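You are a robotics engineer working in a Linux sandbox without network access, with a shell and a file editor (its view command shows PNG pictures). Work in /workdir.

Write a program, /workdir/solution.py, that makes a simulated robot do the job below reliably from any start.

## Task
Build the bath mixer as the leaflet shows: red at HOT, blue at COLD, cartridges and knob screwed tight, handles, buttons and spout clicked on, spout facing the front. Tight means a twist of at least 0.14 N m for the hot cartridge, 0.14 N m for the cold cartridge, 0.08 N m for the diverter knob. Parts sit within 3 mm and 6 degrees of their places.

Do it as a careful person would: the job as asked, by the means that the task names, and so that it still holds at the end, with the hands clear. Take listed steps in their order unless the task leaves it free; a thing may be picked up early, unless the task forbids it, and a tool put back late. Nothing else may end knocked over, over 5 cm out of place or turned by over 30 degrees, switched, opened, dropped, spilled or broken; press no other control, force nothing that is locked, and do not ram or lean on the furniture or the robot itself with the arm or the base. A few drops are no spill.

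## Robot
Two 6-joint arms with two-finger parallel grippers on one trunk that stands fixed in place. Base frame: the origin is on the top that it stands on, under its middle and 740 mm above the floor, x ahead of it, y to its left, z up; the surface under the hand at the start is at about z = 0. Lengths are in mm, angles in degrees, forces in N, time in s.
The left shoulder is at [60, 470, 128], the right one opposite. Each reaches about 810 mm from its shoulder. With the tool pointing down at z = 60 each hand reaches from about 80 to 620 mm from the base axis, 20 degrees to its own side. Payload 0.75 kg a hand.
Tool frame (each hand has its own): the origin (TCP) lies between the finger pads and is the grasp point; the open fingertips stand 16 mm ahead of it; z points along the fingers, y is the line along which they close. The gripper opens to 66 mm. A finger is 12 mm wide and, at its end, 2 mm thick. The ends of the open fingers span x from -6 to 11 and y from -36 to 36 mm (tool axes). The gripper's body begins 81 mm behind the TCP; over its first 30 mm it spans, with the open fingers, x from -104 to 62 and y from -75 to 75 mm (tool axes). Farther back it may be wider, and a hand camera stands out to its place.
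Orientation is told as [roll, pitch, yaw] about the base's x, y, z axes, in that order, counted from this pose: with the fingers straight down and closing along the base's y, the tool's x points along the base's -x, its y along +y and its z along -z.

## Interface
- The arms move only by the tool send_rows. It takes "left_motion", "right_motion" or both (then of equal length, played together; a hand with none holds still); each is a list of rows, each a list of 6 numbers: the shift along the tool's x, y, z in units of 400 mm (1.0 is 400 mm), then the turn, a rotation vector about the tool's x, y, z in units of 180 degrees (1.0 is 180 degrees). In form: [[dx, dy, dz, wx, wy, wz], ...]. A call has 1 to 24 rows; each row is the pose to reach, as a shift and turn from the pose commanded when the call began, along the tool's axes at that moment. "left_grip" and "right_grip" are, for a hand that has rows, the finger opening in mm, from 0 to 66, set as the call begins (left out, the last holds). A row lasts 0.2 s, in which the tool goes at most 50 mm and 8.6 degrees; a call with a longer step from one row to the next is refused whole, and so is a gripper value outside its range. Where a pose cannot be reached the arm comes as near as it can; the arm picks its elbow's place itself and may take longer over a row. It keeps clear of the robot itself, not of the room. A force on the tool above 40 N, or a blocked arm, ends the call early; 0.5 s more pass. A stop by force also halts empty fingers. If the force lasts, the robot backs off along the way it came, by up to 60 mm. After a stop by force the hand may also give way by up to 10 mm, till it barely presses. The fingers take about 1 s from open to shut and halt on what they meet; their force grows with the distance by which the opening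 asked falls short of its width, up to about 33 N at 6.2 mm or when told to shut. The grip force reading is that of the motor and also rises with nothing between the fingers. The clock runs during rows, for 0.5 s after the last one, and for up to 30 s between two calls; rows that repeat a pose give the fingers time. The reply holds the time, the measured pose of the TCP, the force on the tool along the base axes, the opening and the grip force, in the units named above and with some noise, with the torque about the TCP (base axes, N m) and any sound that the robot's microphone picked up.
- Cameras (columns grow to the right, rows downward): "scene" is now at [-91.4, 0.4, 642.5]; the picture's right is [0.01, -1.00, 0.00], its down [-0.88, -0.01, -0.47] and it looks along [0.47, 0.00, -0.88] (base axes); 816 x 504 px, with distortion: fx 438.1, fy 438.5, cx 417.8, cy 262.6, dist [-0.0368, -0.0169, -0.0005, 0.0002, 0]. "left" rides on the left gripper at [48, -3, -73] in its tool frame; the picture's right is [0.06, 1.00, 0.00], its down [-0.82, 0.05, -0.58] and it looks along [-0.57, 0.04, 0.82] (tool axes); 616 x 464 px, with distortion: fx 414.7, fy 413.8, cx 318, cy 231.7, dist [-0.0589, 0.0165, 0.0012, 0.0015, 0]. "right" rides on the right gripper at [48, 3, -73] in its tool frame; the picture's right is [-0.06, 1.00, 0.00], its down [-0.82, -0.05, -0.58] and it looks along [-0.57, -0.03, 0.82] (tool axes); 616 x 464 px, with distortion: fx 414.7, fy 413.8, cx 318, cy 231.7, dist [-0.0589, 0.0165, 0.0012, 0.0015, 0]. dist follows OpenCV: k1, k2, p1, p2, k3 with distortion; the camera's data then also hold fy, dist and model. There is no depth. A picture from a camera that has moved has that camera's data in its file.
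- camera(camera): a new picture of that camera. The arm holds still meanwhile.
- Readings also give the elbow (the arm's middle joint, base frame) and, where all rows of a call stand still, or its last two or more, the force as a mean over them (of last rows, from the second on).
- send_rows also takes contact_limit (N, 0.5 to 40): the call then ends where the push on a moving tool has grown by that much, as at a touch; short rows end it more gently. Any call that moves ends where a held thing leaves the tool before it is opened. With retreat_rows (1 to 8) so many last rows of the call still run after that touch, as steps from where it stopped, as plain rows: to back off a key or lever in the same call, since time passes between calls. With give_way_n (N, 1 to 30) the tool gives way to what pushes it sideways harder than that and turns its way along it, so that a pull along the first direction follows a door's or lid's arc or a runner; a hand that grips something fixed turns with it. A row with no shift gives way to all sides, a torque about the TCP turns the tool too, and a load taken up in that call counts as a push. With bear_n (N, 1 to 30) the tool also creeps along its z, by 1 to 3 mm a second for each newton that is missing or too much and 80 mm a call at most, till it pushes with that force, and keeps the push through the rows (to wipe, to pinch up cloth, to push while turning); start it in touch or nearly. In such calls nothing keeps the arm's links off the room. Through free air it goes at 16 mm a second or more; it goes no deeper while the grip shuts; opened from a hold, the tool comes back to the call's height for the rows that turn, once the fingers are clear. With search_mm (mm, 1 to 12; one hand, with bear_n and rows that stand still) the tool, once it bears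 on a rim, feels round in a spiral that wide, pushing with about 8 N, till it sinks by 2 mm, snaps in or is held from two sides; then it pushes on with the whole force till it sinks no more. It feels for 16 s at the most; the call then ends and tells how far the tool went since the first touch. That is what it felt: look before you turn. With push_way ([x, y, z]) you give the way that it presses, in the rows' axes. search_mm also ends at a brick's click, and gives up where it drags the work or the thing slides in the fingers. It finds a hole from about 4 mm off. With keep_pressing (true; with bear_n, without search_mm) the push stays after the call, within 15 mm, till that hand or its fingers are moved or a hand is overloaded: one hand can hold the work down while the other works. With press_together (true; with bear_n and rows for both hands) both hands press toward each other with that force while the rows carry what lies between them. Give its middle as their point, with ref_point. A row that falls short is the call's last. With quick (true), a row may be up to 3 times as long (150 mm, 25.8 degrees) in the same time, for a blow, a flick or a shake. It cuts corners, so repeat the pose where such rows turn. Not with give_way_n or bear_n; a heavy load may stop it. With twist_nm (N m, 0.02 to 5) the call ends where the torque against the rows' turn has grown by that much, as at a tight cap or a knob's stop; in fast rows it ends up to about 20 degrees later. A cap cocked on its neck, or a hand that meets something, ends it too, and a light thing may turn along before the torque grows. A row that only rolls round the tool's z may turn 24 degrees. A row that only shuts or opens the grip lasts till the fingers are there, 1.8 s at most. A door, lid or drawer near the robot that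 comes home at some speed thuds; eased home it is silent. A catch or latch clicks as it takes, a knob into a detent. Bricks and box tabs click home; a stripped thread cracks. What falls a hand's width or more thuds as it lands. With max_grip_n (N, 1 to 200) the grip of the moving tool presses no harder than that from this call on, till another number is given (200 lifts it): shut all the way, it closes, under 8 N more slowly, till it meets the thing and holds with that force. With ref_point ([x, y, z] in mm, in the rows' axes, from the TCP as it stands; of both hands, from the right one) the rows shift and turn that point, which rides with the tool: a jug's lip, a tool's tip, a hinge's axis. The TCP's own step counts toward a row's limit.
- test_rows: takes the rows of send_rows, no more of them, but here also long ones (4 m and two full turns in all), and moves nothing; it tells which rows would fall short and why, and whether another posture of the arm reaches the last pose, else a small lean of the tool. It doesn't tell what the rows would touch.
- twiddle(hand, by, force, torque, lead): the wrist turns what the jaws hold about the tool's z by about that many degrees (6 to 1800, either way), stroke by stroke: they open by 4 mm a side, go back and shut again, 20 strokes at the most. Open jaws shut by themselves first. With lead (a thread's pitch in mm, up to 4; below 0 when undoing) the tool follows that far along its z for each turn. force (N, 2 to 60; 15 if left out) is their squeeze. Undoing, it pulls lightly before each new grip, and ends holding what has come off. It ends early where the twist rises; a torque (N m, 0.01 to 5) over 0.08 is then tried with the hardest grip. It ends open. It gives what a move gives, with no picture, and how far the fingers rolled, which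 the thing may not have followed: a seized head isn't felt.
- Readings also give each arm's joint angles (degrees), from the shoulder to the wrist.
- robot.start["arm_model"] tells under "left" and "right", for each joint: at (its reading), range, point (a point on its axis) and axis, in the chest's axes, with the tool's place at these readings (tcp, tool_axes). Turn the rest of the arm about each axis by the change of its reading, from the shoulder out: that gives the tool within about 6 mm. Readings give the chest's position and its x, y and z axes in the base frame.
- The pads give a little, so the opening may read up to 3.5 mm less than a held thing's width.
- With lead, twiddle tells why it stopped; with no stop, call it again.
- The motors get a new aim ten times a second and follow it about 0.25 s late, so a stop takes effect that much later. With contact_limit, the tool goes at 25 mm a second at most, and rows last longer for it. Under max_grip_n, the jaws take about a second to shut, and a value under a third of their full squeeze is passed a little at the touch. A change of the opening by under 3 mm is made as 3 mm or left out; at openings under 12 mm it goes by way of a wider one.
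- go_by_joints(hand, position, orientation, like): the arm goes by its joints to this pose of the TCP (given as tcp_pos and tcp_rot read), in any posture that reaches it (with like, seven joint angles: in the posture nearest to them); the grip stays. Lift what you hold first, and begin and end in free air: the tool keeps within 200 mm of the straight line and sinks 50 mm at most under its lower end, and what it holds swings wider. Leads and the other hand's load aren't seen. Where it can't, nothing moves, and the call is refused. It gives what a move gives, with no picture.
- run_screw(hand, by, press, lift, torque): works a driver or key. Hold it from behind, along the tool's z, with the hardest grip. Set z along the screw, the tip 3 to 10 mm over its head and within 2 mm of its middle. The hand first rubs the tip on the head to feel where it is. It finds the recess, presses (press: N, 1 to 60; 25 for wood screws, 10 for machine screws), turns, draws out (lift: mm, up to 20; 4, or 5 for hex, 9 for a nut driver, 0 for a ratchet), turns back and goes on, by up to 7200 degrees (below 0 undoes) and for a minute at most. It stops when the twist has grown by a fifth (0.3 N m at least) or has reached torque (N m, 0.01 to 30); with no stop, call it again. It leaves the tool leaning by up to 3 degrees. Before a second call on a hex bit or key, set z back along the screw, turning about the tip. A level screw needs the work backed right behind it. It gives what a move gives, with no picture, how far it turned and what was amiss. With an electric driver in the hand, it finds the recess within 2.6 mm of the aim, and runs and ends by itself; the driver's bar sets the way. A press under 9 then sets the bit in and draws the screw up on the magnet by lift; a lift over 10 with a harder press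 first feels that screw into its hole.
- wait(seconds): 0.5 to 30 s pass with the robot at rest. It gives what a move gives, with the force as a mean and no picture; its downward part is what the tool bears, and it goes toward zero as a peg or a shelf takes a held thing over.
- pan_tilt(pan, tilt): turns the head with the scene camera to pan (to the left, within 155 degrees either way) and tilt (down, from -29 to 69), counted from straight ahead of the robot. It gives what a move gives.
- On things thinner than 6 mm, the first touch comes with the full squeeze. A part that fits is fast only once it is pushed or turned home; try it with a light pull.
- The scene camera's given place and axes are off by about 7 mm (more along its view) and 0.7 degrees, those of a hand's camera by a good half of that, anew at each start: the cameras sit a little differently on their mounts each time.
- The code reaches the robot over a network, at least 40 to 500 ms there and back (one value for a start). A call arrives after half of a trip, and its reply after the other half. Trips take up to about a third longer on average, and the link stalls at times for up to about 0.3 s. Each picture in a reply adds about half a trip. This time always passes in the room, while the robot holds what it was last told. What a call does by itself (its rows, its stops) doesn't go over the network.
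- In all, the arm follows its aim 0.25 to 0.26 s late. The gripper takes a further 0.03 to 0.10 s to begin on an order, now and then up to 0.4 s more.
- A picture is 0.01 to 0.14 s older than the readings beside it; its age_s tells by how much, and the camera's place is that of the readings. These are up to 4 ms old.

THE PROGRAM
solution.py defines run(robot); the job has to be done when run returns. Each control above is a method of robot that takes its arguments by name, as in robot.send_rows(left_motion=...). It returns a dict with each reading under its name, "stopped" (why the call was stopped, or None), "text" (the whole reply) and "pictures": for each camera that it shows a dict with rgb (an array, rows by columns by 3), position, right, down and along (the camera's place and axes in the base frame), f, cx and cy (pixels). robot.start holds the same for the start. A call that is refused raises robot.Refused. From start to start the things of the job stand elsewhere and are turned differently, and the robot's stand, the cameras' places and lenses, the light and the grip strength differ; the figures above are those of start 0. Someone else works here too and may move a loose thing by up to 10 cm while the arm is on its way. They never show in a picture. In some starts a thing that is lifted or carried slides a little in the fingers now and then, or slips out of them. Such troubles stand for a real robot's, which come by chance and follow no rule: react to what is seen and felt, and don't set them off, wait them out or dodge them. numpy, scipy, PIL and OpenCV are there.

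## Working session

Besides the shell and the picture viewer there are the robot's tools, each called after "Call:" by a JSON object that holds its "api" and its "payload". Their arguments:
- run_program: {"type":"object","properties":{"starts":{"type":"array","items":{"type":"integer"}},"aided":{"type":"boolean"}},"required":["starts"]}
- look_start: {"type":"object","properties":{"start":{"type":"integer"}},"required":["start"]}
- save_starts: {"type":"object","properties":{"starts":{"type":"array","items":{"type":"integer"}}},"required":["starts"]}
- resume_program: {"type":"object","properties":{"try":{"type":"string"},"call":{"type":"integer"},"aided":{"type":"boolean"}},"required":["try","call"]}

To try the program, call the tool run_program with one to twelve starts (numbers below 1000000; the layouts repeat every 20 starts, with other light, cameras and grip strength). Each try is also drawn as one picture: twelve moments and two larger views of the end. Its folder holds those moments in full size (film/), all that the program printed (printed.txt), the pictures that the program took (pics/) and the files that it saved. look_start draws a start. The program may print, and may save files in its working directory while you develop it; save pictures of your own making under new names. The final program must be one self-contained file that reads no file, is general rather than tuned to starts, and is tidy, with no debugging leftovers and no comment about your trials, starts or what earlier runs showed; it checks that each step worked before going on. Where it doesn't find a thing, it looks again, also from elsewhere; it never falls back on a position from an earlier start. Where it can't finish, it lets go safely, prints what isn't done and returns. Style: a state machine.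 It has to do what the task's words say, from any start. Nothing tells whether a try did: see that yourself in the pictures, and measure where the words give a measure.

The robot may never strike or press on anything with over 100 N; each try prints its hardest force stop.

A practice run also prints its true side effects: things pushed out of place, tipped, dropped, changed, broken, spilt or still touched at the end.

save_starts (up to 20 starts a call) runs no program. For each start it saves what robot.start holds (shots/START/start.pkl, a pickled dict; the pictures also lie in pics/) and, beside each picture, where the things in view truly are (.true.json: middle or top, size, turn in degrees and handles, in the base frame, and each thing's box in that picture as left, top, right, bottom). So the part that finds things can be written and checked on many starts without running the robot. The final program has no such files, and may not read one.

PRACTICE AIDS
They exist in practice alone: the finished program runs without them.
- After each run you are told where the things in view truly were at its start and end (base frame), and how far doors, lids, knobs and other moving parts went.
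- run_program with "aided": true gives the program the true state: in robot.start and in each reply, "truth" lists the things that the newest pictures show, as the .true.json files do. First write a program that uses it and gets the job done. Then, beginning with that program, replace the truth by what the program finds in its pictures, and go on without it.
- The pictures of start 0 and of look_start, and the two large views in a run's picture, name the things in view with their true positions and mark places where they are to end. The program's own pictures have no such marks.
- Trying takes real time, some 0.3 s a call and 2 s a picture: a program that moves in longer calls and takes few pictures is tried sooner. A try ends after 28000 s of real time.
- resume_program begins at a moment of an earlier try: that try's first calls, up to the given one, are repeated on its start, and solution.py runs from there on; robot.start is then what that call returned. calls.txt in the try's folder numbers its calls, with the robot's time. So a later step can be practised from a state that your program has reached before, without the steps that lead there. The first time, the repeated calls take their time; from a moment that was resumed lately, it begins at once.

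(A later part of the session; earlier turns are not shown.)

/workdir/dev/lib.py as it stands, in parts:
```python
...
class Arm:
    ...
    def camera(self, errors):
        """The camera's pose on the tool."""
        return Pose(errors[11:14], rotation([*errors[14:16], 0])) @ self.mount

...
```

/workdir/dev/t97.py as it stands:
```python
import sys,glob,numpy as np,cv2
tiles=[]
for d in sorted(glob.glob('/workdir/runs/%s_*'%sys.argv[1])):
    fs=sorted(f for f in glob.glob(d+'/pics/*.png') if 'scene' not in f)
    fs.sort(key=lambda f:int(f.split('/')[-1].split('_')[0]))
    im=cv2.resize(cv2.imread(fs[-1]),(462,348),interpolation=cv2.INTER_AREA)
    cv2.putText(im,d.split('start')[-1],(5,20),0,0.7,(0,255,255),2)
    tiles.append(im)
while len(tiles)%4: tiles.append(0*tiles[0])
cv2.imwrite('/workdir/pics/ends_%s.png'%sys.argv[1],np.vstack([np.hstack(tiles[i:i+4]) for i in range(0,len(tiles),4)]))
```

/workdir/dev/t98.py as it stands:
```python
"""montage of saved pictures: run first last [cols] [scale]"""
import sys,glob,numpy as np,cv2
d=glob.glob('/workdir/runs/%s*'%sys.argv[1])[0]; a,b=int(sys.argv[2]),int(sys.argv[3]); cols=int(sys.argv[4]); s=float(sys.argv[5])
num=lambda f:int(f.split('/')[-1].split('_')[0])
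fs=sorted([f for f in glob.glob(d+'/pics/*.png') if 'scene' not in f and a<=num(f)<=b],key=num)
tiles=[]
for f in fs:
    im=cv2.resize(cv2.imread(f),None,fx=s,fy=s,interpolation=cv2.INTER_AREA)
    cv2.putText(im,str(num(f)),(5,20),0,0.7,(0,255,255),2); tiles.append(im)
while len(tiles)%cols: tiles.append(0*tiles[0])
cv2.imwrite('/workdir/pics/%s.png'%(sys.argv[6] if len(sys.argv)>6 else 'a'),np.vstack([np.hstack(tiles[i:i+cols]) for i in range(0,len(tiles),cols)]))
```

View /workdir/pics/a.png

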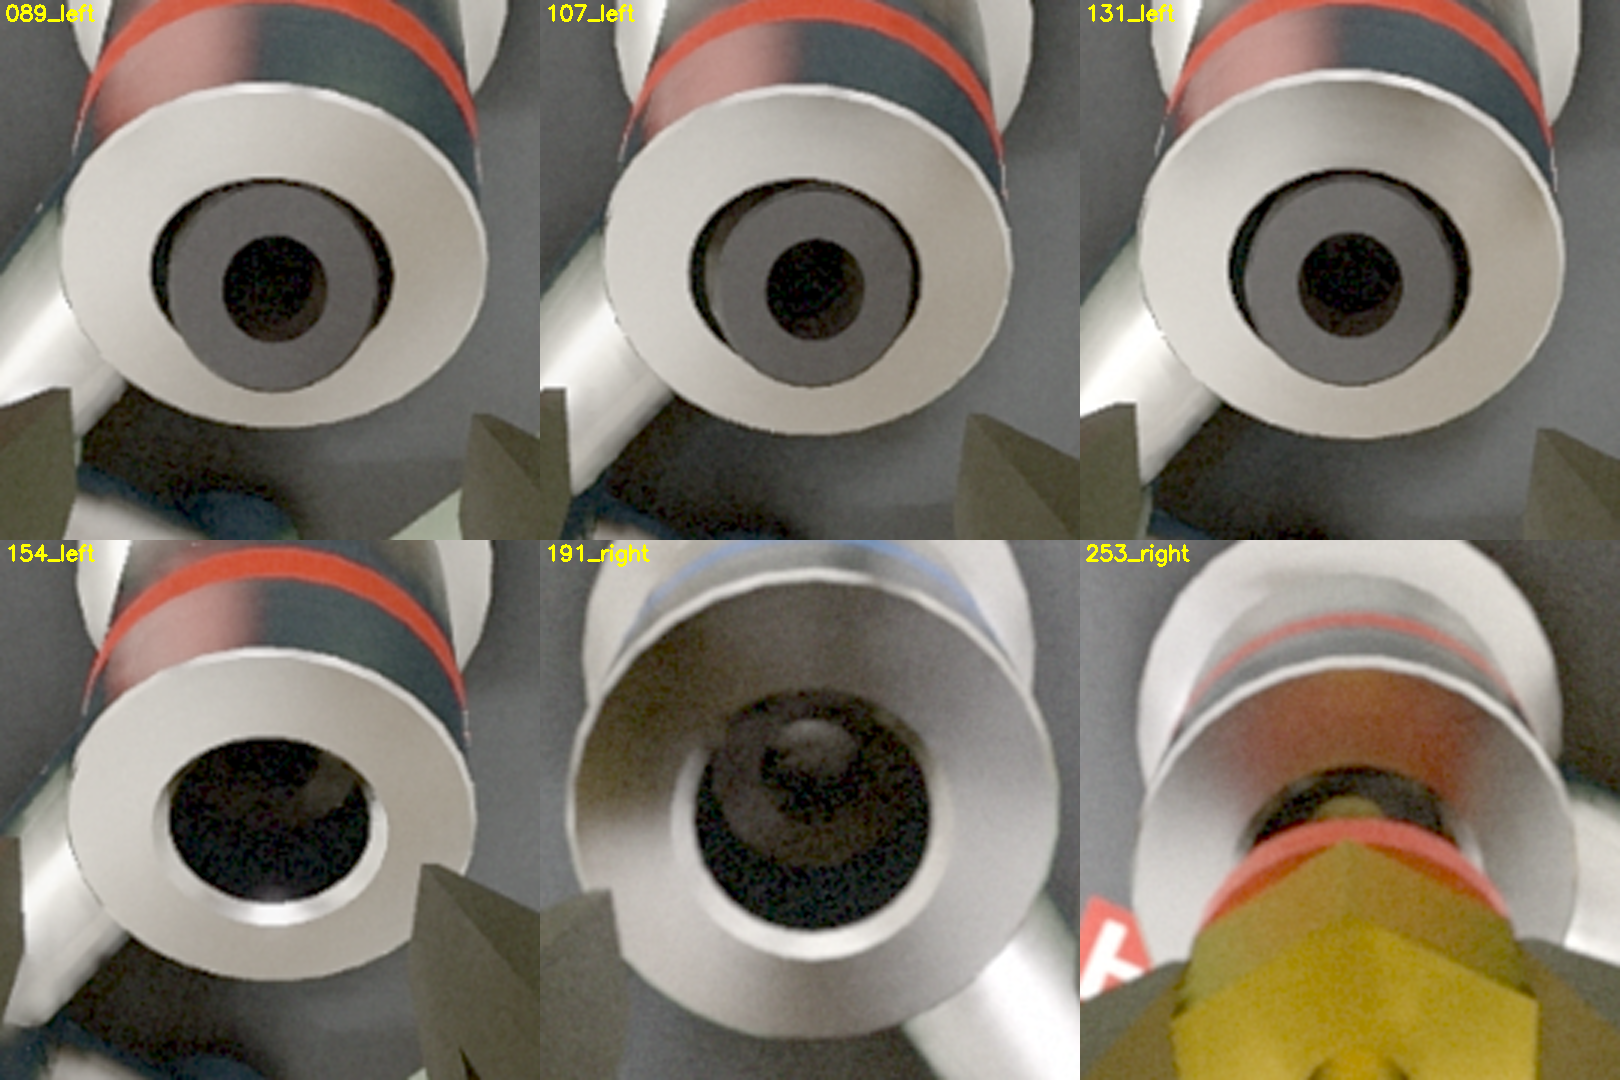

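```bash
cd /workdir; awk '/-- CHOOSE cold shroud/{f=1} f{print} /diverter knob/{exit}' runs/072_start370/dev.txt | cut -c1-230 | head -50; sed -n 76,84p dev/src/35_parts.py; ls runs/072_start370/pics/*.png | sed 's/.*\///' | sort -n | awk -F_ '$1>330' | head -40 | tr '\n' ' '
```

```text
360 -- CHOOSE cold shroud t 644.2
360 plan left None 2.50 [490.4 22.4 -0.1] [210.0 20.0 0.0] [-46.0 55.0 40.0 -3.0 68.0 16.0] [-73.0 24.0 98.0 5.0 42.0 -16.0] lean 15.0 tilt 0.12 0.00
360 -- APPROACH cold shroud t 644.2
365 seen [0.6 -0.5 1.4] -0.20 0.80 0.74 0.00
365 lies 0.40 1.55 1:1.49 91:0.67 179:0.81
365 plan left None 2.29 [491.0 22.0 1.3] [210.0 20.0 0.0] [-47.0 55.0 41.0 1.0 67.0 -1.0] [-71.0 24.0 98.0 -1.0 41.0 5.0] lean 15.0 tilt 0.00 0.00
365 -- GRASP cold shroud t 654.0
369 seen [0.3 0.4 -1.0] -0.02 0.80 0.74 0.00
376 at grasp [-3.2 0.3 -7.1]
376 grip 61.9 0.00
379 PRINT cold shroud: no grip: the hand was 8 mm off, the jaws 62 mm apart
379 -- CHOOSE cold shroud t 674.0
379 plan left None 2.61 [491.3 22.4 0.3] [210.0 20.0 0.0] [-45.0 56.0 40.0 -4.0 68.0 16.0] [-73.0 24.0 98.0 5.0 42.0 -16.0] lean 15.0 tilt 0.00 0.00
379 -- APPROACH cold shroud t 674.0
383 seen [-0.2 -0.2 0.8] -0.01 0.82 0.76 0.00
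383 lies 0.44 1.58 1:1.56 91:0.61 179:0.79
383 plan left None 2.32 [491.1 22.2 1.1] [210.0 20.0 0.0] [-47.0 55.0 41.0 1.0 67.0 -1.0] [-71.0 24.0 98.0 -1.0 41.0 5.0] lean 15.0 tilt 0.00 0.00
383 -- GRASP cold shroud t 680.0
386 seen [-0.2 0.2 -0.5] 0.04 0.85 0.79 0.00
393 at grasp [0.8 -0.6 0.8]
395 grip 40.7 33.1
397 held [0.0 -0.1 0.2] [0.1 0.7 -0.4] 0.96 0.78 0.91 0.00 40.7
397 -- CARRY cold shroud t 699.3
400 -- SET_DOWN cold shroud t 707.6
401 held [-0.0 0.0 0.0] [-0.0 -0.0 0.0] 0.92 0.91 0.86 0.00 40.7
406 lined up [-0.3 0.4 3.6]
407 lowered [-0.1 0.9 2.9] 0.00 3.9
408 lowered [0.2 0.4 1.7] 0.00 4.1
409 lowered [0.2 0.4 1.6] 4.5 3.8
410 lowered [0.0 0.5 1.3] 9.0 9.7
413 -- CHOOSE cold shroud t 724.5
413 plan right cold shroud 0.53 [210.0 20.4 -0.0] [350.7 -82.1 79.0] [72.0 38.0 72.0 -1.0 70.0 -0.0] [52.0 28.0 74.0 -1.0 78.0 -11.0] lean 0.00 tilt 0.00 0.00
413 -- APPROACH cold shroud t 724.5
421 seen [-0.0 -0.4 -1.5] 0.69 0.74 0.66 0.00
421 lies 0.62 1.41 1:1.39 89:0.55 180:0.82
421 plan right cold shroud 0.54 [210.0 20.0 -1.5] [350.7 -82.1 79.0] [72.0 38.0 72.0 -1.0 70.0 -1.0] [52.0 28.0 74.0 -1.0 78.0 -11.0] lean 0.00 tilt 0.00 0.00
421 -- GRASP cold shroud t 751.9
423 seen [0.2 0.1 0.5] -0.01 0.74 0.65 0.00
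425 at grasp [-0.6 -0.5 0.6]
427 grip 40.7 32.8
429 held [1.4 -0.2 -0.4] [0.1 1.1 -0.0] 0.71 0.12 0.61 0.00 40.7
429 -- CARRY cold shroud t 764.9
429 plan right cold shroud 0.35 [210.1 20.0 -1.0] [350.7 -82.1 79.0] [72.0 37.0 74.0 -0.0 68.0 -1.0] [52.0 27.0 75.0 -0.0 76.0 -11.0] lean 1.02 tilt 0.00 0.00
432 -- INSERT cold shroud t 771.9
433 held [-0.1 0.2 0.1] [-0.3 -0.1 0.1] 0.79 0.83 0.51 0.00 40.0
433 body [0.5 -0.1 -0.2] -0.07 0.67 255
433 leant 0.00 [52.2 27.3 75.1 -0.3 76.4 -11.2]
436 lined up [0.1 -0.1 6.0]
437 lowered [-0.7 1.1 19.1] 0.00 3.5
438 lowered [-0.8 0.9 13.8] 0.00 4.1


SEAT = Shape("valve seat", 12, [Rod.post(9.65, 0, 12)],
             [circle(9.75, 12, 32), circle(9.75, 0.4, 32), circle(4.9, 12, 16), circle(4.9, 0, 16)],
             [(Rod.post(9.75, 0, 12), None)],
             {"black": corners(8, 6, 8)}, width=19.5, tips=6, crown=(11, 12), fallen=(90 * Y,))
SHROUD = Shape("shroud", 28, [Rod.post(20.4, 0, 28)],
               [circle(20.7, 28, 48), circle(5.1, 28, 20), circle(21, 0.5, 24), circle(21, 22.1, 24),
                circle(15, 0, 32)], [(Rod.post(21, 0, 28), None)],
368_right.png 376_left.png 378_left.png 386_left.png 390_left.png 401_left.png 405_left.png 411_left.png 415_left.png 429_left.png 433_left.png 444_left.png 448_left.png 469_right.png 471_right.png 478_right.png 482_right.png 490_right.png 494_right.png 499_right.png 502_right.png 508_right.png 513_right.png 521_right.png 606_right.png 
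```

```bash
cd /workdir; python3 dev/t98.py 072_start370 405 448 3 0.8 a; ls runs/072_start370/film
```

```text
00_0s.png
01_34s.png
02_78s.png
03_108s.png
04_156s.png
05_231s.png
06_360s.png
07_497s.png
08_648s.png
09_759s.png
10_890s.png
11_1000s.png
```

View /workdir/pics/a.png

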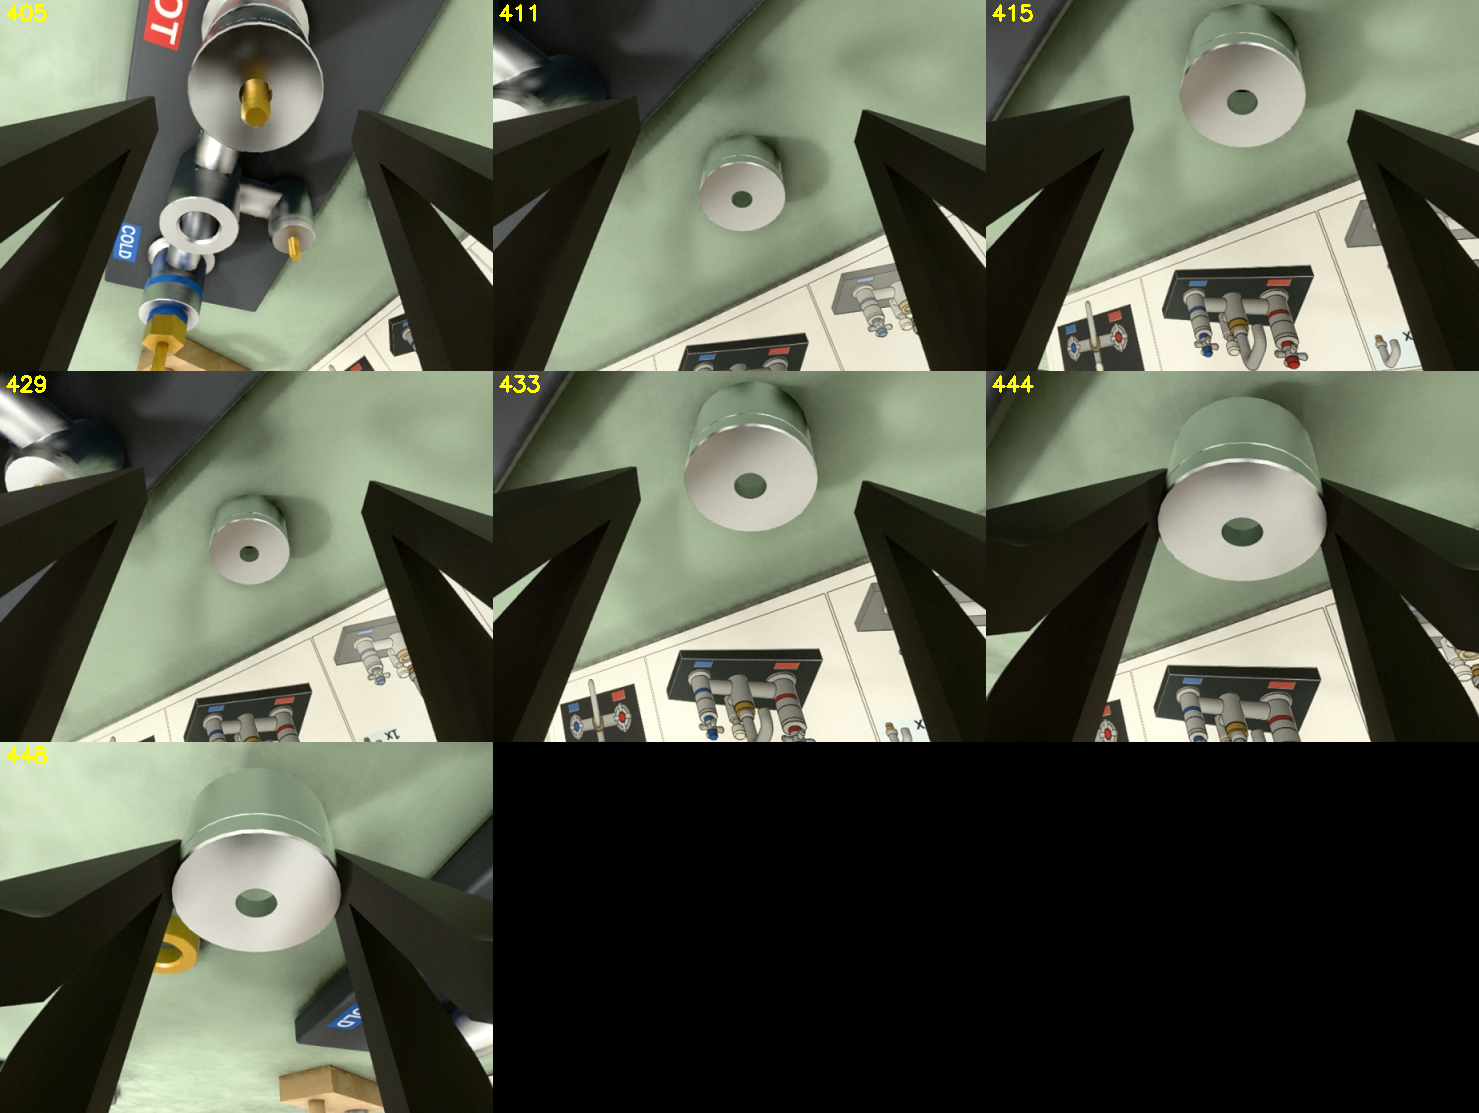

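```bash
cd /workdir; cat > solution.py <<'E'
def run(robot):
    def show(reply):
        print([t for t in reply.get("truth", []) if "seat" in str(t)])
    show(robot.start)
    for k in range(3):
        robot.send_rows(left_motion=[[-0.05, 0, -0.02], [-0.05, 0, -0.02]])
        show(robot.camera(camera="left"))
E
```

```text
(no output)
```

Call:
{"api": "resume_program", "payload": {"try": "073_start411", "call": 128, "aided": true}}

```text
start 411: the program crashed; ended at 231 s after 1 calls; force stops 0; side effects: none; picture: runs/074_start411/film.png
truly, at the start (base frame, mm): valve seat middle [381.0, 367.0, 6.0], turned -34.0 degrees; valve shroud middle [275.0, 249.0, 14.0], turned -118.0 degrees; valve seat middle [190.0, -87.0, 6.0], turned 152.0 degrees; valve shroud middle [515.0, -68.0, 14.0], turned -165.0 degrees; spout collar middle [196.0, -142.0, 6.0], turned 118.0 degrees; hot cartridge middle [420.0, 265.0, 35.0], turned -60.0 degrees; hot cross handle middle [197.0, 240.0, 14.0], turned 96.0 degrees; hot index button middle [472.0, 174.0, 20.0], turned -60.0 degrees; cold cartridge middle [447.0, 217.0, 35.0], turned -60.0 degrees; cold cross handle middle [315.0, 134.0, 14.0], turned -94.0 degrees; cold index button middle [495.0, 135.0, 20.0], turned -60.0 degrees; bath spout middle [480.0, -428.0, 62.0], turned -90.0 degrees; diverter knob middle [364.0, -429.0, 15.0], turned -71.0 degrees; bath mixer body middle [370.0, -150.0, 42.0], turned -90.0 degrees; cartridge block middle [457.0, 200.0, 9.0], turned -60.0 degrees; spout block middle [482.0, -428.0, 36.0], turned -90.0 degrees
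truly, at the end (base frame, mm): valve seat middle [358.0, -60.0, 59.0], turned -78.0 degrees; valve shroud middle [275.0, 249.0, 14.0], turned -118.0 degrees; valve seat middle [190.0, -87.0, 6.0], turned 152.0 degrees; valve shroud middle [515.0, -68.0, 14.0], turned -165.0 degrees; spout collar middle [196.0, -142.0, 6.0], turned 118.0 degrees; hot cartridge middle [420.0, 265.0, 35.0], turned -60.0 degrees; hot cross handle middle [197.0, 240.0, 14.0], turned 96.0 degrees; hot index button middle [472.0, 174.0, 20.0], turned -60.0 degrees; cold cartridge middle [447.0, 217.0, 35.0], turned -60.0 degrees; cold cross handle middle [315.0, 134.0, 14.0], turned -94.0 degrees; cold index button middle [495.0, 135.0, 20.0], turned -60.0 degrees; bath spout middle [480.0, -428.0, 62.0], turned -90.0 degrees; diverter knob middle [364.0, -429.0, 15.0], turned -71.0 degrees; bath mixer body middle [371.0, -150.0, 42.0], turned -90.0 degrees; cartridge block middle [457.0, 200.0, 9.0], turned -60.0 degrees; mixer leaflet middle [695.0, -282.0, 133.0], turned -93.0 degrees
[{'name': 'valve seat', 'centre': [358.0, -60.0, 59.0], 'size': [20.0, 19.0, 12.0], 'yaw': -78.0, 'tilt': 0, 'foot_top_z': [53.0, 65.0]}, {'name': 'valve seat', 'centre': [190.0, -87.0, 6.0], 'size': [20.0, 19.0, 12.0], 'yaw': 152.0, 'tilt': 0, 'foot_top_z': [0.0, 12.0]}]
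Traceback (most recent call last):
  File "solution.py", line 6, in run
    robot.send_rows(left_motion=[[-0.05, 0, -0.02], [-0.05, 0, -0.02]])
    ~~~~~~~~~~~~~~~^^^^^^^^^^^^^^^^^^^^^^^^^^^^^^^^^^^^^^^^^^^^^^^^^^^^
Refused: a row must be a list of 6 entries
```

```bash
cd /workdir; cp dev/final_073.py solution.py; cmp solution.py runs/073_start411/solution.py && echo restored
```

```text
restored
```

Call:
{"api": "run_program", "payload": {"starts": [422,423,424,425,426,427,428,429,430,431,432,433]}}

```text
start 422: the program ran to its end; ended at 1227 s after 812 calls; force stops 0; side effects: none; picture: runs/075_start422/film.png
truly, at the start (base frame, mm): valve seat middle [124.0, 332.0, 6.0], turned -25.0 degrees; valve shroud middle [289.0, 281.0, 14.0], turned -143.0 degrees; valve seat middle [374.0, 395.0, 6.0], turned 118.0 degrees; valve shroud middle [520.0, 197.0, 14.0], turned -69.0 degrees; spout collar middle [228.0, -285.0, 6.0], turned 66.0 degrees; hot cartridge middle [406.0, 298.0, 35.0], turned -80.0 degrees; hot cross handle middle [270.0, 364.0, 14.0], turned 23.0 degrees; hot index button middle [424.0, 195.0, 20.0], turned -80.0 degrees; cold cartridge middle [416.0, 244.0, 35.0], turned -80.0 degrees; cold cross handle middle [145.0, 209.0, 14.0], turned 94.0 degrees; cold index button middle [432.0, 151.0, 20.0], turned -80.0 degrees; bath spout middle [352.0, -316.0, 62.0], turned -118.0 degrees; diverter knob middle [145.0, -319.0, 15.0], turned -131.0 degrees; spout block middle [354.0, -317.0, 36.0], turned -118.0 degrees; cartridge block middle [419.0, 224.0, 9.0], turned -80.0 degrees
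truly, at the end (base frame, mm): valve shroud middle [358.0, 41.0, 92.0], turned -163.0 degrees; valve shroud middle [358.0, -141.0, 92.0], turned -109.0 degrees; spout collar middle [359.0, -51.0, 84.0], turned -16.0 degrees; hot cross handle middle [358.0, 40.0, 122.0], turned -2.0 degrees; hot index button middle [358.0, 40.0, 137.0], turned -118.0 degrees; cold cross handle middle [358.0, -140.0, 122.0], turned -1.0 degrees; cold index button middle [358.0, -140.0, 137.0], turned -121.0 degrees; bath spout middle [316.0, -51.0, 123.0], turned -88.0 degrees; diverter knob middle [413.0, -50.0, 85.0], turned -36.0 degrees
hot valve seat: mounted
cold valve seat: mounted
hot cartridge: mounted
cold cartridge: mounted
hot shroud: mounted
cold shroud: mounted
diverter knob: mounted
hot handle: mounted
cold handle: mounted
hot button: mounted
cold button: mounted
collar: mounted
spout: mounted
The mixer is built.

start 423: the program ran to its end; ended at 1491 s after 792 calls; force stops 0; side effects: none; picture: runs/075_start423/film.png
truly, at the start (base frame, mm): valve seat middle [279.0, 541.0, 6.0], turned -140.0 degrees; valve shroud middle [563.0, 231.0, 14.0], turned -9.0 degrees; valve seat middle [139.0, -9.0, 6.0], turned 147.0 degrees; valve shroud middle [234.0, 350.0, 14.0], turned 127.0 degrees; spout collar middle [185.0, -162.0, 6.0], turned 178.0 degrees; hot cartridge middle [397.0, 417.0, 35.0], turned -91.0 degrees; hot cross handle middle [303.0, 245.0, 14.0], turned -79.0 degrees; hot index button middle [395.0, 312.0, 20.0], turned -91.0 degrees; cold cartridge middle [396.0, 362.0, 35.0], turned -91.0 degrees; cold cross handle middle [104.0, 180.0, 14.0], turned -84.0 degrees; cold index button middle [394.0, 267.0, 20.0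], turned -91.0 degrees; bath spout middle [331.0, -281.0, 62.0], turned -79.0 degrees; diverter knob middle [85.0, -318.0, 15.0], turned 81.0 degrees; cartridge block middle [395.0, 342.0, 9.0], turned -91.0 degrees; spout block middle [333.0, -280.0, 36.0], turned -79.0 degrees; mixer leaflet middle [545.0, -91.0, 133.0], turned -84.0 degrees
truly, at the end (base frame, mm): valve shroud middle [308.0, -90.0, 92.0], turned -69.0 degrees; valve shroud middle [309.0, 90.0, 92.0], turned 88.0 degrees; spout collar middle [308.0, 1.0, 84.0], turned 158.0 degrees; hot cross handle middle [308.0, 90.0, 122.0], turned -90.0 degrees; hot index button middle [308.0, 90.0, 137.0], turned -131.0 degrees; cold cross handle middle [308.0, -90.0, 122.0], turned -178.0 degrees; cold index button middle [308.0, -90.0, 137.0], turned -150.0 degrees; bath spout middle [266.0, -1.0, 123.0], turned -89.0 degrees; diverter knob middle [363.0, 0.0, 85.0], turned -170.0 degrees
hot valve seat: mounted
cold valve seat: mounted
hot cartridge: mounted
cold cartridge: mounted
hot shroud: mounted
cold shroud: mounted
diverter knob: mounted
hot handle: mounted
cold handle: mounted
hot button: mounted
cold button: mounted
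collar: mounted
spout: mounted
The mixer is built.

start 424: the program ran to its end; ended at 1402 s after 788 calls; force stops 0; side effects: none; picture: runs/075_start424/film.png
truly, at the start (base frame, mm): valve seat middle [447.0, 425.0, 6.0], turned -85.0 degrees; valve shroud middle [212.0, 1.0, 14.0], turned 176.0 degrees; valve seat middle [537.0, 38.0, 6.0], turned 73.0 degrees; valve shroud middle [513.0, 139.0, 14.0], turned -95.0 degrees; spout collar middle [251.0, -297.0, 6.0], turned 80.0 degrees; hot cartridge middle [428.0, 342.0, 35.0], turned -91.0 degrees; hot cross handle middle [149.0, 175.0, 14.0], turned -76.0 degrees; hot index button middle [425.0, 237.0, 20.0], turned -91.0 degrees; cold cartridge middle [427.0, 287.0, 35.0], turned -91.0 degrees; cold cross handle middle [341.0, 193.0, 14.0], turned -77.0 degrees; cold index button middle [424.0, 192.0, 20.0], turned -91.0 degrees; bath spout middle [431.0, -335.0, 62.0], turned -77.0 degrees; diverter knob middle [346.0, -450.0, 15.0], turned 1.0 degrees; bath mixer body middle [370.0, -50.0, 42.0], turned -90.0 degrees; cartridge block middle [426.0, 267.0, 9.0], turned -91.0 degrees; spout block middle [433.0, -334.0, 36.0], turned -77.0 degrees
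truly, at the end (base frame, mm): valve shroud middle [357.0, -140.0, 92.0], turned 156.0 degrees; valve shroud middle [358.0, 39.0, 92.0], turned -114.0 degrees; spout collar middle [357.0, -51.0, 84.0], turned 86.0 degrees; hot cross handle middle [358.0, 40.0, 122.0], turned -91.0 degrees; hot index button middle [358.0, 40.0, 137.0], turned -131.0 degrees; cold cross handle middle [358.0, -140.0, 122.0], turned -179.0 degrees; cold index button middle [358.0, -140.0, 137.0], turned -131.0 degrees; bath spout middle [316.0, -50.0, 123.0], turned -90.0 degrees; diverter knob middle [413.0, -50.0, 85.0], turned 147.0 degrees
hot valve seat: mounted
cold valve seat: mounted
hot cartridge: mounted
cold cartridge: mounted
hot shroud: mounted
cold shroud: the part is not as it was seen
cold shroud: mounted
diverter knob: mounted
hot handle: mounted
cold handle: mounted
hot button: mounted
cold button: mounted
collar: the part slipped out of the hand
collar: mounted
spout: mounted
The mixer is built.

start 425: the program ran to its end; ended at 1359 s after 770 calls; force stops 0; side effects: none; picture: runs/075_start425/film.png
truly, at the start (base frame, mm): valve seat middle [216.0, 538.0, 6.0], turned -104.0 degrees; valve shroud middle [462.0, 153.0, 14.0], turned -114.0 degrees; valve seat middle [170.0, 149.0, 6.0], turned -88.0 degrees; valve shroud middle [107.0, 94.0, 14.0], turned -59.0 degrees; spout collar middle [313.0, -304.0, 6.0], turned 62.0 degrees; hot cartridge middle [371.0, 486.0, 35.0], turned -91.0 degrees; hot cross handle middle [288.0, 329.0, 14.0], turned -83.0 degrees; hot index button middle [368.0, 381.0, 20.0], turned -91.0 degrees; cold cartridge middle [369.0, 431.0, 35.0], turned -91.0 degrees; cold cross handle middle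 [76.0, 228.0, 14.0], turned -110.0 degrees; cold index button middle [367.0, 336.0, 20.0], turned -91.0 degrees; bath spout middle [448.0, -222.0, 13.0], turned 94.0 degrees; diverter knob middle [164.0, -221.0, 15.0], turned 95.0 degrees; cartridge block middle [369.0, 411.0, 9.0], turned -91.0 degrees; spout block middle [403.0, -172.0, 36.0], turned -69.0 degrees
truly, at the end (base frame, mm): valve shroud middle [308.0, 141.0, 92.0], turned -135.0 degrees; valve shroud middle [309.0, -40.0, 92.0], turned -77.0 degrees; spout collar middle [307.0, 50.0, 84.0], turned 82.0 degrees; hot cross handle middle [308.0, 140.0, 122.0], turned -91.0 degrees; hot index button middle [308.0, 140.0, 137.0], turned -151.0 degrees; cold cross handle middle [308.0, -40.0, 122.0], turned -179.0 degrees; cold index button middle [308.0, -40.0, 137.0], turned -150.0 degrees; bath spout middle [266.0, 50.0, 123.0], turned -90.0 degrees; diverter knob middle [363.0, 50.0, 85.0], turned 108.0 degrees; cartridge block middle [368.0, 411.0, 9.0], turned -91.0 degrees
hot valve seat: mounted
cold valve seat: mounted
hot cartridge: mounted
cold cartridge: mounted
hot shroud: mounted
cold shroud: mounted
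diverter knob: mounted
hot handle: mounted
cold handle: mounted
hot button: mounted
cold button: mounted
collar: mounted
spout: mounted
The mixer is built.

start 426: the program ran to its end; ended at 1307 s after 798 calls; force stops 1, the hardest at 40 N; side effects: none; picture: runs/075_start426/film.png
truly, at the start (base frame, mm): valve seat middle [306.0, 327.0, 6.0], turned -149.0 degrees; valve shroud middle [180.0, -134.0, 14.0], turned 84.0 degrees; valve seat middle [148.0, 172.0, 6.0], turned -118.0 degrees; valve shroud middle [523.0, 301.0, 14.0], turned 156.0 degrees; spout collar middle [179.0, -214.0, 6.0], turned 40.0 degrees; hot cartridge middle [351.0, 253.0, 35.0], turned -95.0 degrees; hot cross handle middle [190.0, 275.0, 14.0], turned -93.0 degrees; hot index button middle [341.0, 148.0, 20.0], turned -95.0 degrees; cold cartridge middle [345.0, 198.0, 35.0], turned -95.0 degrees; cold cross handle middle [237.0, 138.0, 14.0], turned 43.0 degrees; cold index button middle [337.0, 104.0, 20.0], turned -95.0 degrees; bath spout middle [390.0, -349.0, 62.0], turned -97.0 degrees; diverter knob middle [121.0, -313.0, 15.0], turned -113.0 degrees; bath mixer body middle [320.0, -100.0, 42.0], turned -90.0 degrees; cartridge block middle [344.0, 178.0, 9.0], turned -95.0 degrees; mixer leaflet middle [554.0, 23.0, 133.0], turned -89.0 degrees
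truly, at the end (base frame, mm): valve shroud middle [308.0, -190.0, 92.0], turned 85.0 degrees; valve shroud middle [308.0, -11.0, 92.0], turned -104.0 degrees; spout collar middle [308.0, -99.0, 84.0], turned 20.0 degrees; hot cross handle middle [308.0, -10.0, 122.0], turned -89.0 degrees; hot index button middle [308.0, -10.0, 137.0], turned -114.0 degrees; cold cross handle middle [308.0, -190.0, 122.0], turned 0.0 degrees; cold index button middle [308.0, -190.0, 137.0], turned -135.0 degrees; bath spout middle [266.0, -100.0, 123.0], turned -90.0 degrees; diverter knob middle [363.0, -100.0, 85.0], turned -30.0 degrees; spout block middle [391.0, -349.0, 36.0], turned -97.0 degrees
hot valve seat: mounted
cold valve seat: mounted
hot cartridge: mounted
cold cartridge: mounted
hot shroud: mounted
cold shroud: mounted
diverter knob: mounted
hot handle: mounted
cold handle: mounted
hot button: mounted
cold button: mounted
collar: mounted
spout: mounted
The mixer is built.

start 427: the program ran to its end; ended at 1448 s after 836 calls; force stops 0; side effects: none; picture: runs/075_start427/film.png
truly, at the start (base frame, mm): valve seat middle [552.0, 124.0, 6.0], turned -89.0 degrees; valve shroud middle [309.0, 417.0, 14.0], turned 33.0 degrees; valve seat middle [527.0, 36.0, 6.0], turned -171.0 degrees; valve shroud middle [200.0, -248.0, 14.0], turned -23.0 degrees; spout collar middle [229.0, -28.0, 6.0], turned -65.0 degrees; hot cartridge middle [409.0, 269.0, 35.0], turned -92.0 degrees; hot cross handle middle [304.0, 229.0, 14.0], turned -81.0 degrees; hot index button middle [405.0, 164.0, 20.0], turned -92.0 degrees; cold cartridge middle [407.0, 214.0, 35.0], turned -92.0 degrees; cold cross handle middle [141.0, 64.0, 14.0],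 turned 108.0 degrees; cold index button middle [403.0, 119.0, 20.0], turned -92.0 degrees; bath spout middle [458.0, -449.0, 13.0], turned 48.0 degrees; diverter knob middle [331.0, -316.0, 15.0], turned -154.0 degrees; bath mixer body middle [370.0, -100.0, 42.0], turned -90.0 degrees; cartridge block middle [406.0, 194.0, 9.0], turned -92.0 degrees; spout block middle [458.0, -376.0, 36.0], turned -122.0 degrees
truly, at the end (base frame, mm): valve shroud middle [359.0, -11.0, 92.0], turned -10.0 degrees; valve shroud middle [359.0, -189.0, 92.0], turned -23.0 degrees; spout collar middle [358.0, -101.0, 84.0], turned -83.0 degrees; hot cross handle middle [358.0, -10.0, 122.0], turned 91.0 degrees; hot index button middle [358.0, -10.0, 137.0], turned -112.0 degrees; cold cross handle middle [358.0, -190.0, 122.0], turned 91.0 degrees; cold index button middle [358.0, -190.0, 137.0], turned -131.0 degrees; bath spout middle [316.0, -100.0, 123.0], turned -90.0 degrees; diverter knob middle [413.0, -100.0, 85.0], turned -35.0 degrees
hot valve seat: mounted
cold valve seat: mounted
hot cartridge: mounted
cold cartridge: mounted
hot shroud: mounted
cold shroud: mounted
diverter knob: mounted
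hot handle: the part is not under the hand
hot handle: the part is not as it was seen
hot handle: mounted
cold handle: mounted
hot button: mounted
cold button: mounted
collar: mounted
spout: the spout does not go into its block
spout: mounted
The mixer is built.

start 428: the program ran to its end; ended at 1241 s after 811 calls; force stops 1, the hardest at 40 N; side effects: none; picture: runs/075_start428/film.png
truly, at the start (base frame, mm): valve seat middle [247.0, 3.0, 6.0], turned 74.0 degrees; valve shroud middle [479.0, 416.0, 14.0], turned -88.0 degrees; valve seat middle [281.0, 271.0, 6.0], turned 105.0 degrees; valve shroud middle [498.0, 215.0, 14.0], turned -103.0 degrees; spout collar middle [312.0, -412.0, 6.0], turned -32.0 degrees; hot cartridge middle [382.0, 371.0, 35.0], turned -104.0 degrees; hot cross handle middle [163.0, 341.0, 14.0], turned -104.0 degrees; hot index button middle [357.0, 269.0, 20.0], turned -104.0 degrees; cold cartridge middle [369.0, 317.0, 35.0], turned -104.0 degrees; cold cross handle middle [169.0, 249.0, 14.0], turned -94.0 degrees; cold index button middle [347.0, 225.0, 20.0], turned -104.0 degrees; bath spout middle [377.0, -257.0, 62.0], turned -72.0 degrees; diverter knob middle [193.0, -279.0, 15.0], turned 50.0 degrees; cartridge block middle [364.0, 298.0, 9.0], turned -104.0 degrees; bath mixer body middle [370.0, 0.0, 42.0], turned -90.0 degrees; spout block middle [379.0, -256.0, 36.0], turned -72.0 degrees
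truly, at the end (base frame, mm): valve shroud middle [358.0, 91.0, 92.0], turned -152.0 degrees; valve shroud middle [359.0, -90.0, 92.0], turned -145.0 degrees; spout collar middle [357.0, -1.0, 84.0], turned 9.0 degrees; hot cross handle middle [358.0, 90.0, 122.0], turned -91.0 degrees; hot index button middle [358.0, 90.0, 137.0], turned -143.0 degrees; cold cross handle middle [358.0, -90.0, 122.0], turned -178.0 degrees; cold index button middle [358.0, -90.0, 137.0], turned -144.0 degrees; bath spout middle [316.0, -1.0, 123.0], turned -89.0 degrees; diverter knob middle [413.0, 0.0, 85.0], turned -156.0 degrees
hot valve seat: mounted
cold valve seat: mounted
hot cartridge: mounted
cold cartridge: mounted
hot shroud: mounted
cold shroud: mounted
diverter knob: mounted
hot handle: mounted
cold handle: mounted
hot button: mounted
cold button: mounted
collar: mounted
spout: mounted
The mixer is built.

start 429: the program ran to its end; ended at 1350 s after 795 calls; force stops 0; side effects: none; picture: runs/075_start429/film.png
truly, at the start (base frame, mm): valve seat middle [297.0, 255.0, 6.0], turned 154.0 degrees; valve shroud middle [500.0, 35.0, 14.0], turned 21.0 degrees; valve seat middle [378.0, 218.0, 6.0], turned 51.0 degrees; valve shroud middle [228.0, -88.0, 14.0], turned -27.0 degrees; spout collar middle [498.0, -34.0, 6.0], turned -61.0 degrees; hot cartridge middle [473.0, 309.0, 35.0], turned -78.0 degrees; hot cross handle middle [237.0, 376.0, 14.0], turned 46.0 degrees; hot index button middle [495.0, 206.0, 20.0], turned -78.0 degrees; cold cartridge middle [485.0, 255.0, 35.0], turned -78.0 degrees; cold cross handle middle [223.0, 241.0, 14.0], turned 48.0 degrees; cold index button middle [504.0, 162.0, 20.0], turned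 -78.0 degrees; bath spout middle [439.0, -331.0, 62.0], turned -88.0 degrees; diverter knob middle [116.0, -287.0, 15.0], turned 55.0 degrees; bath mixer body middle [370.0, -50.0, 42.0], turned -90.0 degrees; cartridge block middle [489.0, 236.0, 9.0], turned -78.0 degrees; spout block middle [441.0, -331.0, 36.0], turned -88.0 degrees
truly, at the end (base frame, mm): valve shroud middle [358.0, 41.0, 92.0], turned 0.0 degrees; valve shroud middle [357.0, -140.0, 92.0], turned -30.0 degrees; spout collar middle [358.0, -49.0, 84.0], turned -60.0 degrees; hot cross handle middle [358.0, 40.0, 122.0], turned 0.0 degrees; hot index button middle [358.0, 40.0, 137.0], turned -118.0 degrees; cold cross handle middle [358.0, -140.0, 122.0], turned 1.0 degrees; cold index button middle [358.0, -140.0, 137.0], turned -118.0 degrees; bath spout middle [316.0, -50.0, 123.0], turned -90.0 degrees; diverter knob middle [413.0, -50.0, 85.0], turned 157.0 degrees
hot valve seat: mounted
cold valve seat: mounted
hot cartridge: mounted
cold cartridge: mounted
hot shroud: mounted
cold shroud: the part is not under the hand
cold shroud: the part is not as it was seen
cold shroud: mounted
diverter knob: mounted
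hot handle: mounted
cold handle: mounted
hot button: mounted
cold button: mounted
collar: mounted
spout: mounted
The mixer is built.

start 430: the program ran to its end; ended at 1632 s after 888 calls; force stops 0; side effects: none; picture: runs/075_start430/film.png
truly, at the start (base frame, mm): valve seat middle [297.0, 469.0, 6.0], turned 129.0 degrees; valve shroud middle [170.0, 33.0, 14.0], turned -132.0 degrees; valve seat middle [261.0, 389.0, 6.0], turned 58.0 degrees; valve shroud middle [499.0, 13.0, 14.0], turned 67.0 degrees; spout collar middle [195.0, -80.0, 6.0], turned -96.0 degrees; hot cartridge middle [509.0, 414.0, 35.0], turned -116.0 degrees; hot cross handle middle [168.0, 261.0, 14.0], turned -128.0 degrees; hot index button middle [462.0, 320.0, 20.0], turned -116.0 degrees; cold cartridge middle [484.0, 365.0, 35.0], turned -116.0 degrees; cold cross handle middle [348.0, 296.0, 14.0], turned -63.0 degrees; cold index button middle [442.0, 279.0, 20.0], turned -116.0 degrees; bath spout middle [419.0, -311.0, 62.0], turned -119.0 degrees; diverter knob middle [155.0, -161.0, 15.0], turned 72.0 degrees; bath mixer body middle [370.0, 0.0, 42.0], turned -90.0 degrees; spout block middle [420.0, -312.0, 36.0], turned -119.0 degrees; cartridge block middle [475.0, 347.0, 9.0], turned -116.0 degrees
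truly, at the end (base frame, mm): valve shroud middle [358.0, 91.0, 92.0], turned -130.0 degrees; valve shroud middle [357.0, -91.0, 92.0], turned 45.0 degrees; spout collar middle [358.0, 0.0, 84.0], turned -75.0 degrees; hot cross handle middle [358.0, 90.0, 122.0], turned -91.0 degrees; hot index button middle [358.0, 90.0, 137.0], turned -177.0 degrees; cold cross handle middle [358.0, -90.0, 122.0], turned -178.0 degrees; cold index button middle [358.0, -90.0, 137.0], turned -158.0 degrees; bath spout middle [316.0, 0.0, 123.0], turned -90.0 degrees; diverter knob middle [413.0, 0.0, 85.0], turned -157.0 degrees
hot valve seat: mounted
cold valve seat: mounted
hot cartridge: mounted
cold cartridge: mounted
hot shroud: mounted
cold shroud: the part slipped out of the hand
cold shroud: the part had to be drawn clear
cold shroud: the part had to be drawn clear
cold shroud: mounted
diverter knob: mounted
hot handle: mounted
cold handle: mounted
hot button: mounted
cold button: mounted
collar: mounted
spout: mounted
The mixer is built.

start 431: the program ran to its end; ended at 1787 s after 869 calls; force stops 0; side effects: none; picture: runs/075_start431/film.png
truly, at the start (base frame, mm): valve seat middle [381.0, 367.0, 6.0], turned -34.0 degrees; valve shroud middle [275.0, 249.0, 14.0], turned -118.0 degrees; valve seat middle [190.0, -87.0, 6.0], turned 152.0 degrees; valve shroud middle [515.0, -68.0, 14.0], turned -165.0 degrees; spout collar middle [196.0, -142.0, 6.0], turned 118.0 degrees; hot cartridge middle [420.0, 265.0, 35.0], turned -60.0 degrees; hot cross handle middle [197.0, 240.0, 14.0], turned 96.0 degrees; hot index button middle [472.0, 174.0, 20.0], turned -60.0 degrees; cold cartridge middle [447.0, 217.0, 35.0], turned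 -60.0 degrees; cold cross handle middle [315.0, 134.0, 14.0], turned -94.0 degrees; cold index button middle [495.0, 135.0, 20.0], turned -60.0 degrees; bath spout middle [480.0, -428.0, 62.0], turned -90.0 degrees; diverter knob middle [364.0, -429.0, 15.0], turned -71.0 degrees; bath mixer body middle [370.0, -150.0, 42.0], turned -90.0 degrees; cartridge block middle [457.0, 200.0, 9.0], turned -60.0 degrees; spout block middle [482.0, -428.0, 36.0], turned -90.0 degrees
truly, at the end (base frame, mm): valve shroud middle [357.0, -60.0, 92.0], turned 85.0 degrees; valve shroud middle [359.0, -239.0, 92.0], turned -144.0 degrees; spout collar middle [358.0, -149.0, 84.0], turned 98.0 degrees; hot cross handle middle [358.0, -60.0, 122.0], turned -92.0 degrees; hot index button middle [358.0, -60.0, 137.0], turned 121.0 degrees; cold cross handle middle [358.0, -240.0, 122.0], turned -179.0 degrees; cold index button middle [358.0, -240.0, 137.0], turned -81.0 degrees; bath spout middle [316.0, -149.0, 123.0], turned -91.0 degrees; diverter knob middle [413.0, -150.0, 85.0], turned 64.0 degrees
hot valve seat: mounted
cold valve seat: mounted
hot cartridge: mounted
cold cartridge: mounted
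hot shroud: the part is not under the hand
hot shroud: the part is not as it was seen
hot shroud: mounted
cold shroud: mounted
diverter knob: mounted
hot handle: mounted
cold handle: mounted
hot button: mounted
cold button: mounted
collar: mounted
spout: mounted
The mixer is built.

start 432: the program ran to its end; ended at 1590 s after 862 calls; force stops 1, the hardest at 41 N; side effects: none; picture: runs/075_start432/film.png
truly, at the start (base frame, mm): valve seat middle [129.0, 184.0, 6.0], turned -86.0 degrees; valve shroud middle [272.0, 388.0, 14.0], turned 173.0 degrees; valve seat middle [499.0, 115.0, 6.0], turned -178.0 degrees; valve shroud middle [456.0, 171.0, 14.0], turned 164.0 degrees; spout collar middle [142.0, -194.0, 6.0], turned -121.0 degrees; hot cartridge middle [364.0, 318.0, 35.0], turned -100.0 degrees; hot cross handle middle [174.0, 336.0, 14.0], turned -54.0 degrees; hot index button middle [345.0, 214.0, 20.0], turned -100.0 degrees; cold cartridge middle [354.0, 264.0, 35.0], turned -100.0 degrees; cold cross handle middle [199.0, 138.0, 14.0], turned -99.0 degrees; cold index button middle [337.0, 170.0, 20.0], turned -100.0 degrees; bath spout middle [412.0, -338.0, 62.0], turned -126.0 degrees; diverter knob middle [132.0, -337.0, 15.0], turned 4.0 degrees; bath mixer body middle [370.0, -50.0, 42.0], turned -90.0 degrees; cartridge block middle [351.0, 244.0, 9.0], turned -100.0 degrees; spout block middle [414.0, -339.0, 36.0], turned -126.0 degrees
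truly, at the end (base frame, mm): valve shroud middle [359.0, 39.0, 92.0], turned 129.0 degrees; valve shroud middle [357.0, -141.0, 92.0], turned 117.0 degrees; spout collar middle [358.0, -49.0, 84.0], turned -123.0 degrees; hot cross handle middle [358.0, 40.0, 122.0], turned -1.0 degrees; hot index button middle [358.0, 40.0, 137.0], turned -119.0 degrees; cold cross handle middle [358.0, -140.0, 122.0], turned -179.0 degrees; cold index button middle [358.0, -140.0, 137.0], turned -139.0 degrees; bath spout middle [316.0, -50.0, 123.0], turned -90.0 degrees; diverter knob middle [413.0, -50.0, 85.0], turned 95.0 degrees
hot valve seat: mounted
cold valve seat: mounted
hot cartridge: mounted
cold cartridge: mounted
hot shroud: mounted
cold shroud: mounted
diverter knob: mounted
hot handle: mounted
cold handle: the part is not as it was seen
cold handle: mounted
hot button: mounted
cold button: the part is not pressed home
cold button: mounted
collar: the part slipped out of the hand
collar: the part is 5 mm aside, 1 mm high, 0 degrees askew
collar: mounted
spout: mounted
The mixer is built.

start 433: the program ran to its end; ended at 1178 s after 759 calls; force stops 0; side effects: none; picture: runs/075_start433/film.png
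truly, at the start (base frame, mm): valve seat middle [227.0, 246.0, 6.0], turned -45.0 degrees; valve shroud middle [444.0, 236.0, 14.0], turned 11.0 degrees; valve seat middle [425.0, 92.0, 6.0], turned -111.0 degrees; valve shroud middle [167.0, -115.0, 14.0], turned -171.0 degrees; spout collar middle [164.0, -334.0, 6.0], turned 10.0 degrees; hot cartridge middle [350.0, 308.0, 35.0], turned -91.0 degrees; hot cross handle middle [159.0, 299.0, 14.0], turned 4.0 degrees; hot index button middle [347.0, 203.0, 20.0], turned -91.0 degrees; cold cartridge middle [348.0, 253.0, 35.0], turned -91.0 degrees; cold cross handle middle [185.0, 96.0, 14.0], turned -105.0 degrees; cold index button middle [346.0, 158.0, 20.0], turned -91.0 degrees; bath spout middle [352.0, -318.0, 62.0], turned -98.0 degrees; diverter knob middle [236.0, -279.0, 15.0], turned -111.0 degrees; bath mixer body middle [320.0, -50.0, 42.0], turned -90.0 degrees; cartridge block middle [348.0, 233.0, 9.0], turned -91.0 degrees; mixer leaflet middle [560.0, -154.0, 133.0], turned -86.0 degrees
truly, at the end (base frame, mm): valve shroud middle [309.0, 39.0, 92.0], turned -30.0 degrees; valve shroud middle [307.0, -141.0, 92.0], turned -172.0 degrees; spout collar middle [308.0, -50.0, 84.0], turned 9.0 degrees; hot cross handle middle [308.0, 40.0, 122.0], turned -1.0 degrees; hot index button middle [308.0, 40.0, 137.0], turned -113.0 degrees; cold cross handle middle [308.0, -140.0, 122.0], turned 2.0 degrees; cold index button middle [308.0, -140.0, 137.0], turned -132.0 degrees; bath spout middle [266.0, -49.0, 123.0], turned -91.0 degrees; diverter knob middle [363.0, -50.0, 85.0], turned 24.0 degrees; spout block middle [354.0, -319.0, 36.0], turned -98.0 degrees
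hot valve seat: mounted
cold valve seat: mounted
hot cartridge: mounted
cold cartridge: mounted
hot shroud: mounted
cold shroud: mounted
diverter knob: mounted
hot handle: the part is not under the hand
hot handle: the part is not as it was seen
hot handle: mounted
cold handle: mounted
hot button: mounted
cold button: mounted
collar: mounted
spout: mounted
The mixer is built.
```

```bash
cd /workdir; export OMP_NUM_THREADS=1; cmp solution.py runs/075_start433/solution.py && cmp solution.py runs/073_start410/solution.py && echo "same file as in both batches"; grep -nE "^(import|from) " solution.py; grep -nE "[^._a-z]open\(|np\.load|imread|pickle|truth|sys\.path|#D|dev\(" solution.py; grep -n "print(" solution.py; for s in 426 428 432; do echo == $s; grep -n -i -E "stop|force" runs/075_start$s/calls.txt | head -5; tail -1 runs/075_start$s/calls.txt; done; python3 dev/t97.py 075; python3 dev/t97.py 073
```

```text
same file as in both batches
7:import copy
8:from dataclasses import dataclass, field
9:from enum import Enum, auto
10:from functools import cached_property
12:import cv2
13:import numpy as np
14:from scipy.optimize import least_squares
1167:    def open(self, gap):
1775:                print(f"{self.step.name if self.step else 'end'}: {trouble}")
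1781:        print("Not done: " + ", ".join(undone) if undone else "The mixer is built.")
2363:        print(f"{step.name}: mounted")
== 426
798 1306.8 s send_rows
== 428
811 1241.4 s send_rows
== 432
862 1590.0 s send_rows
```

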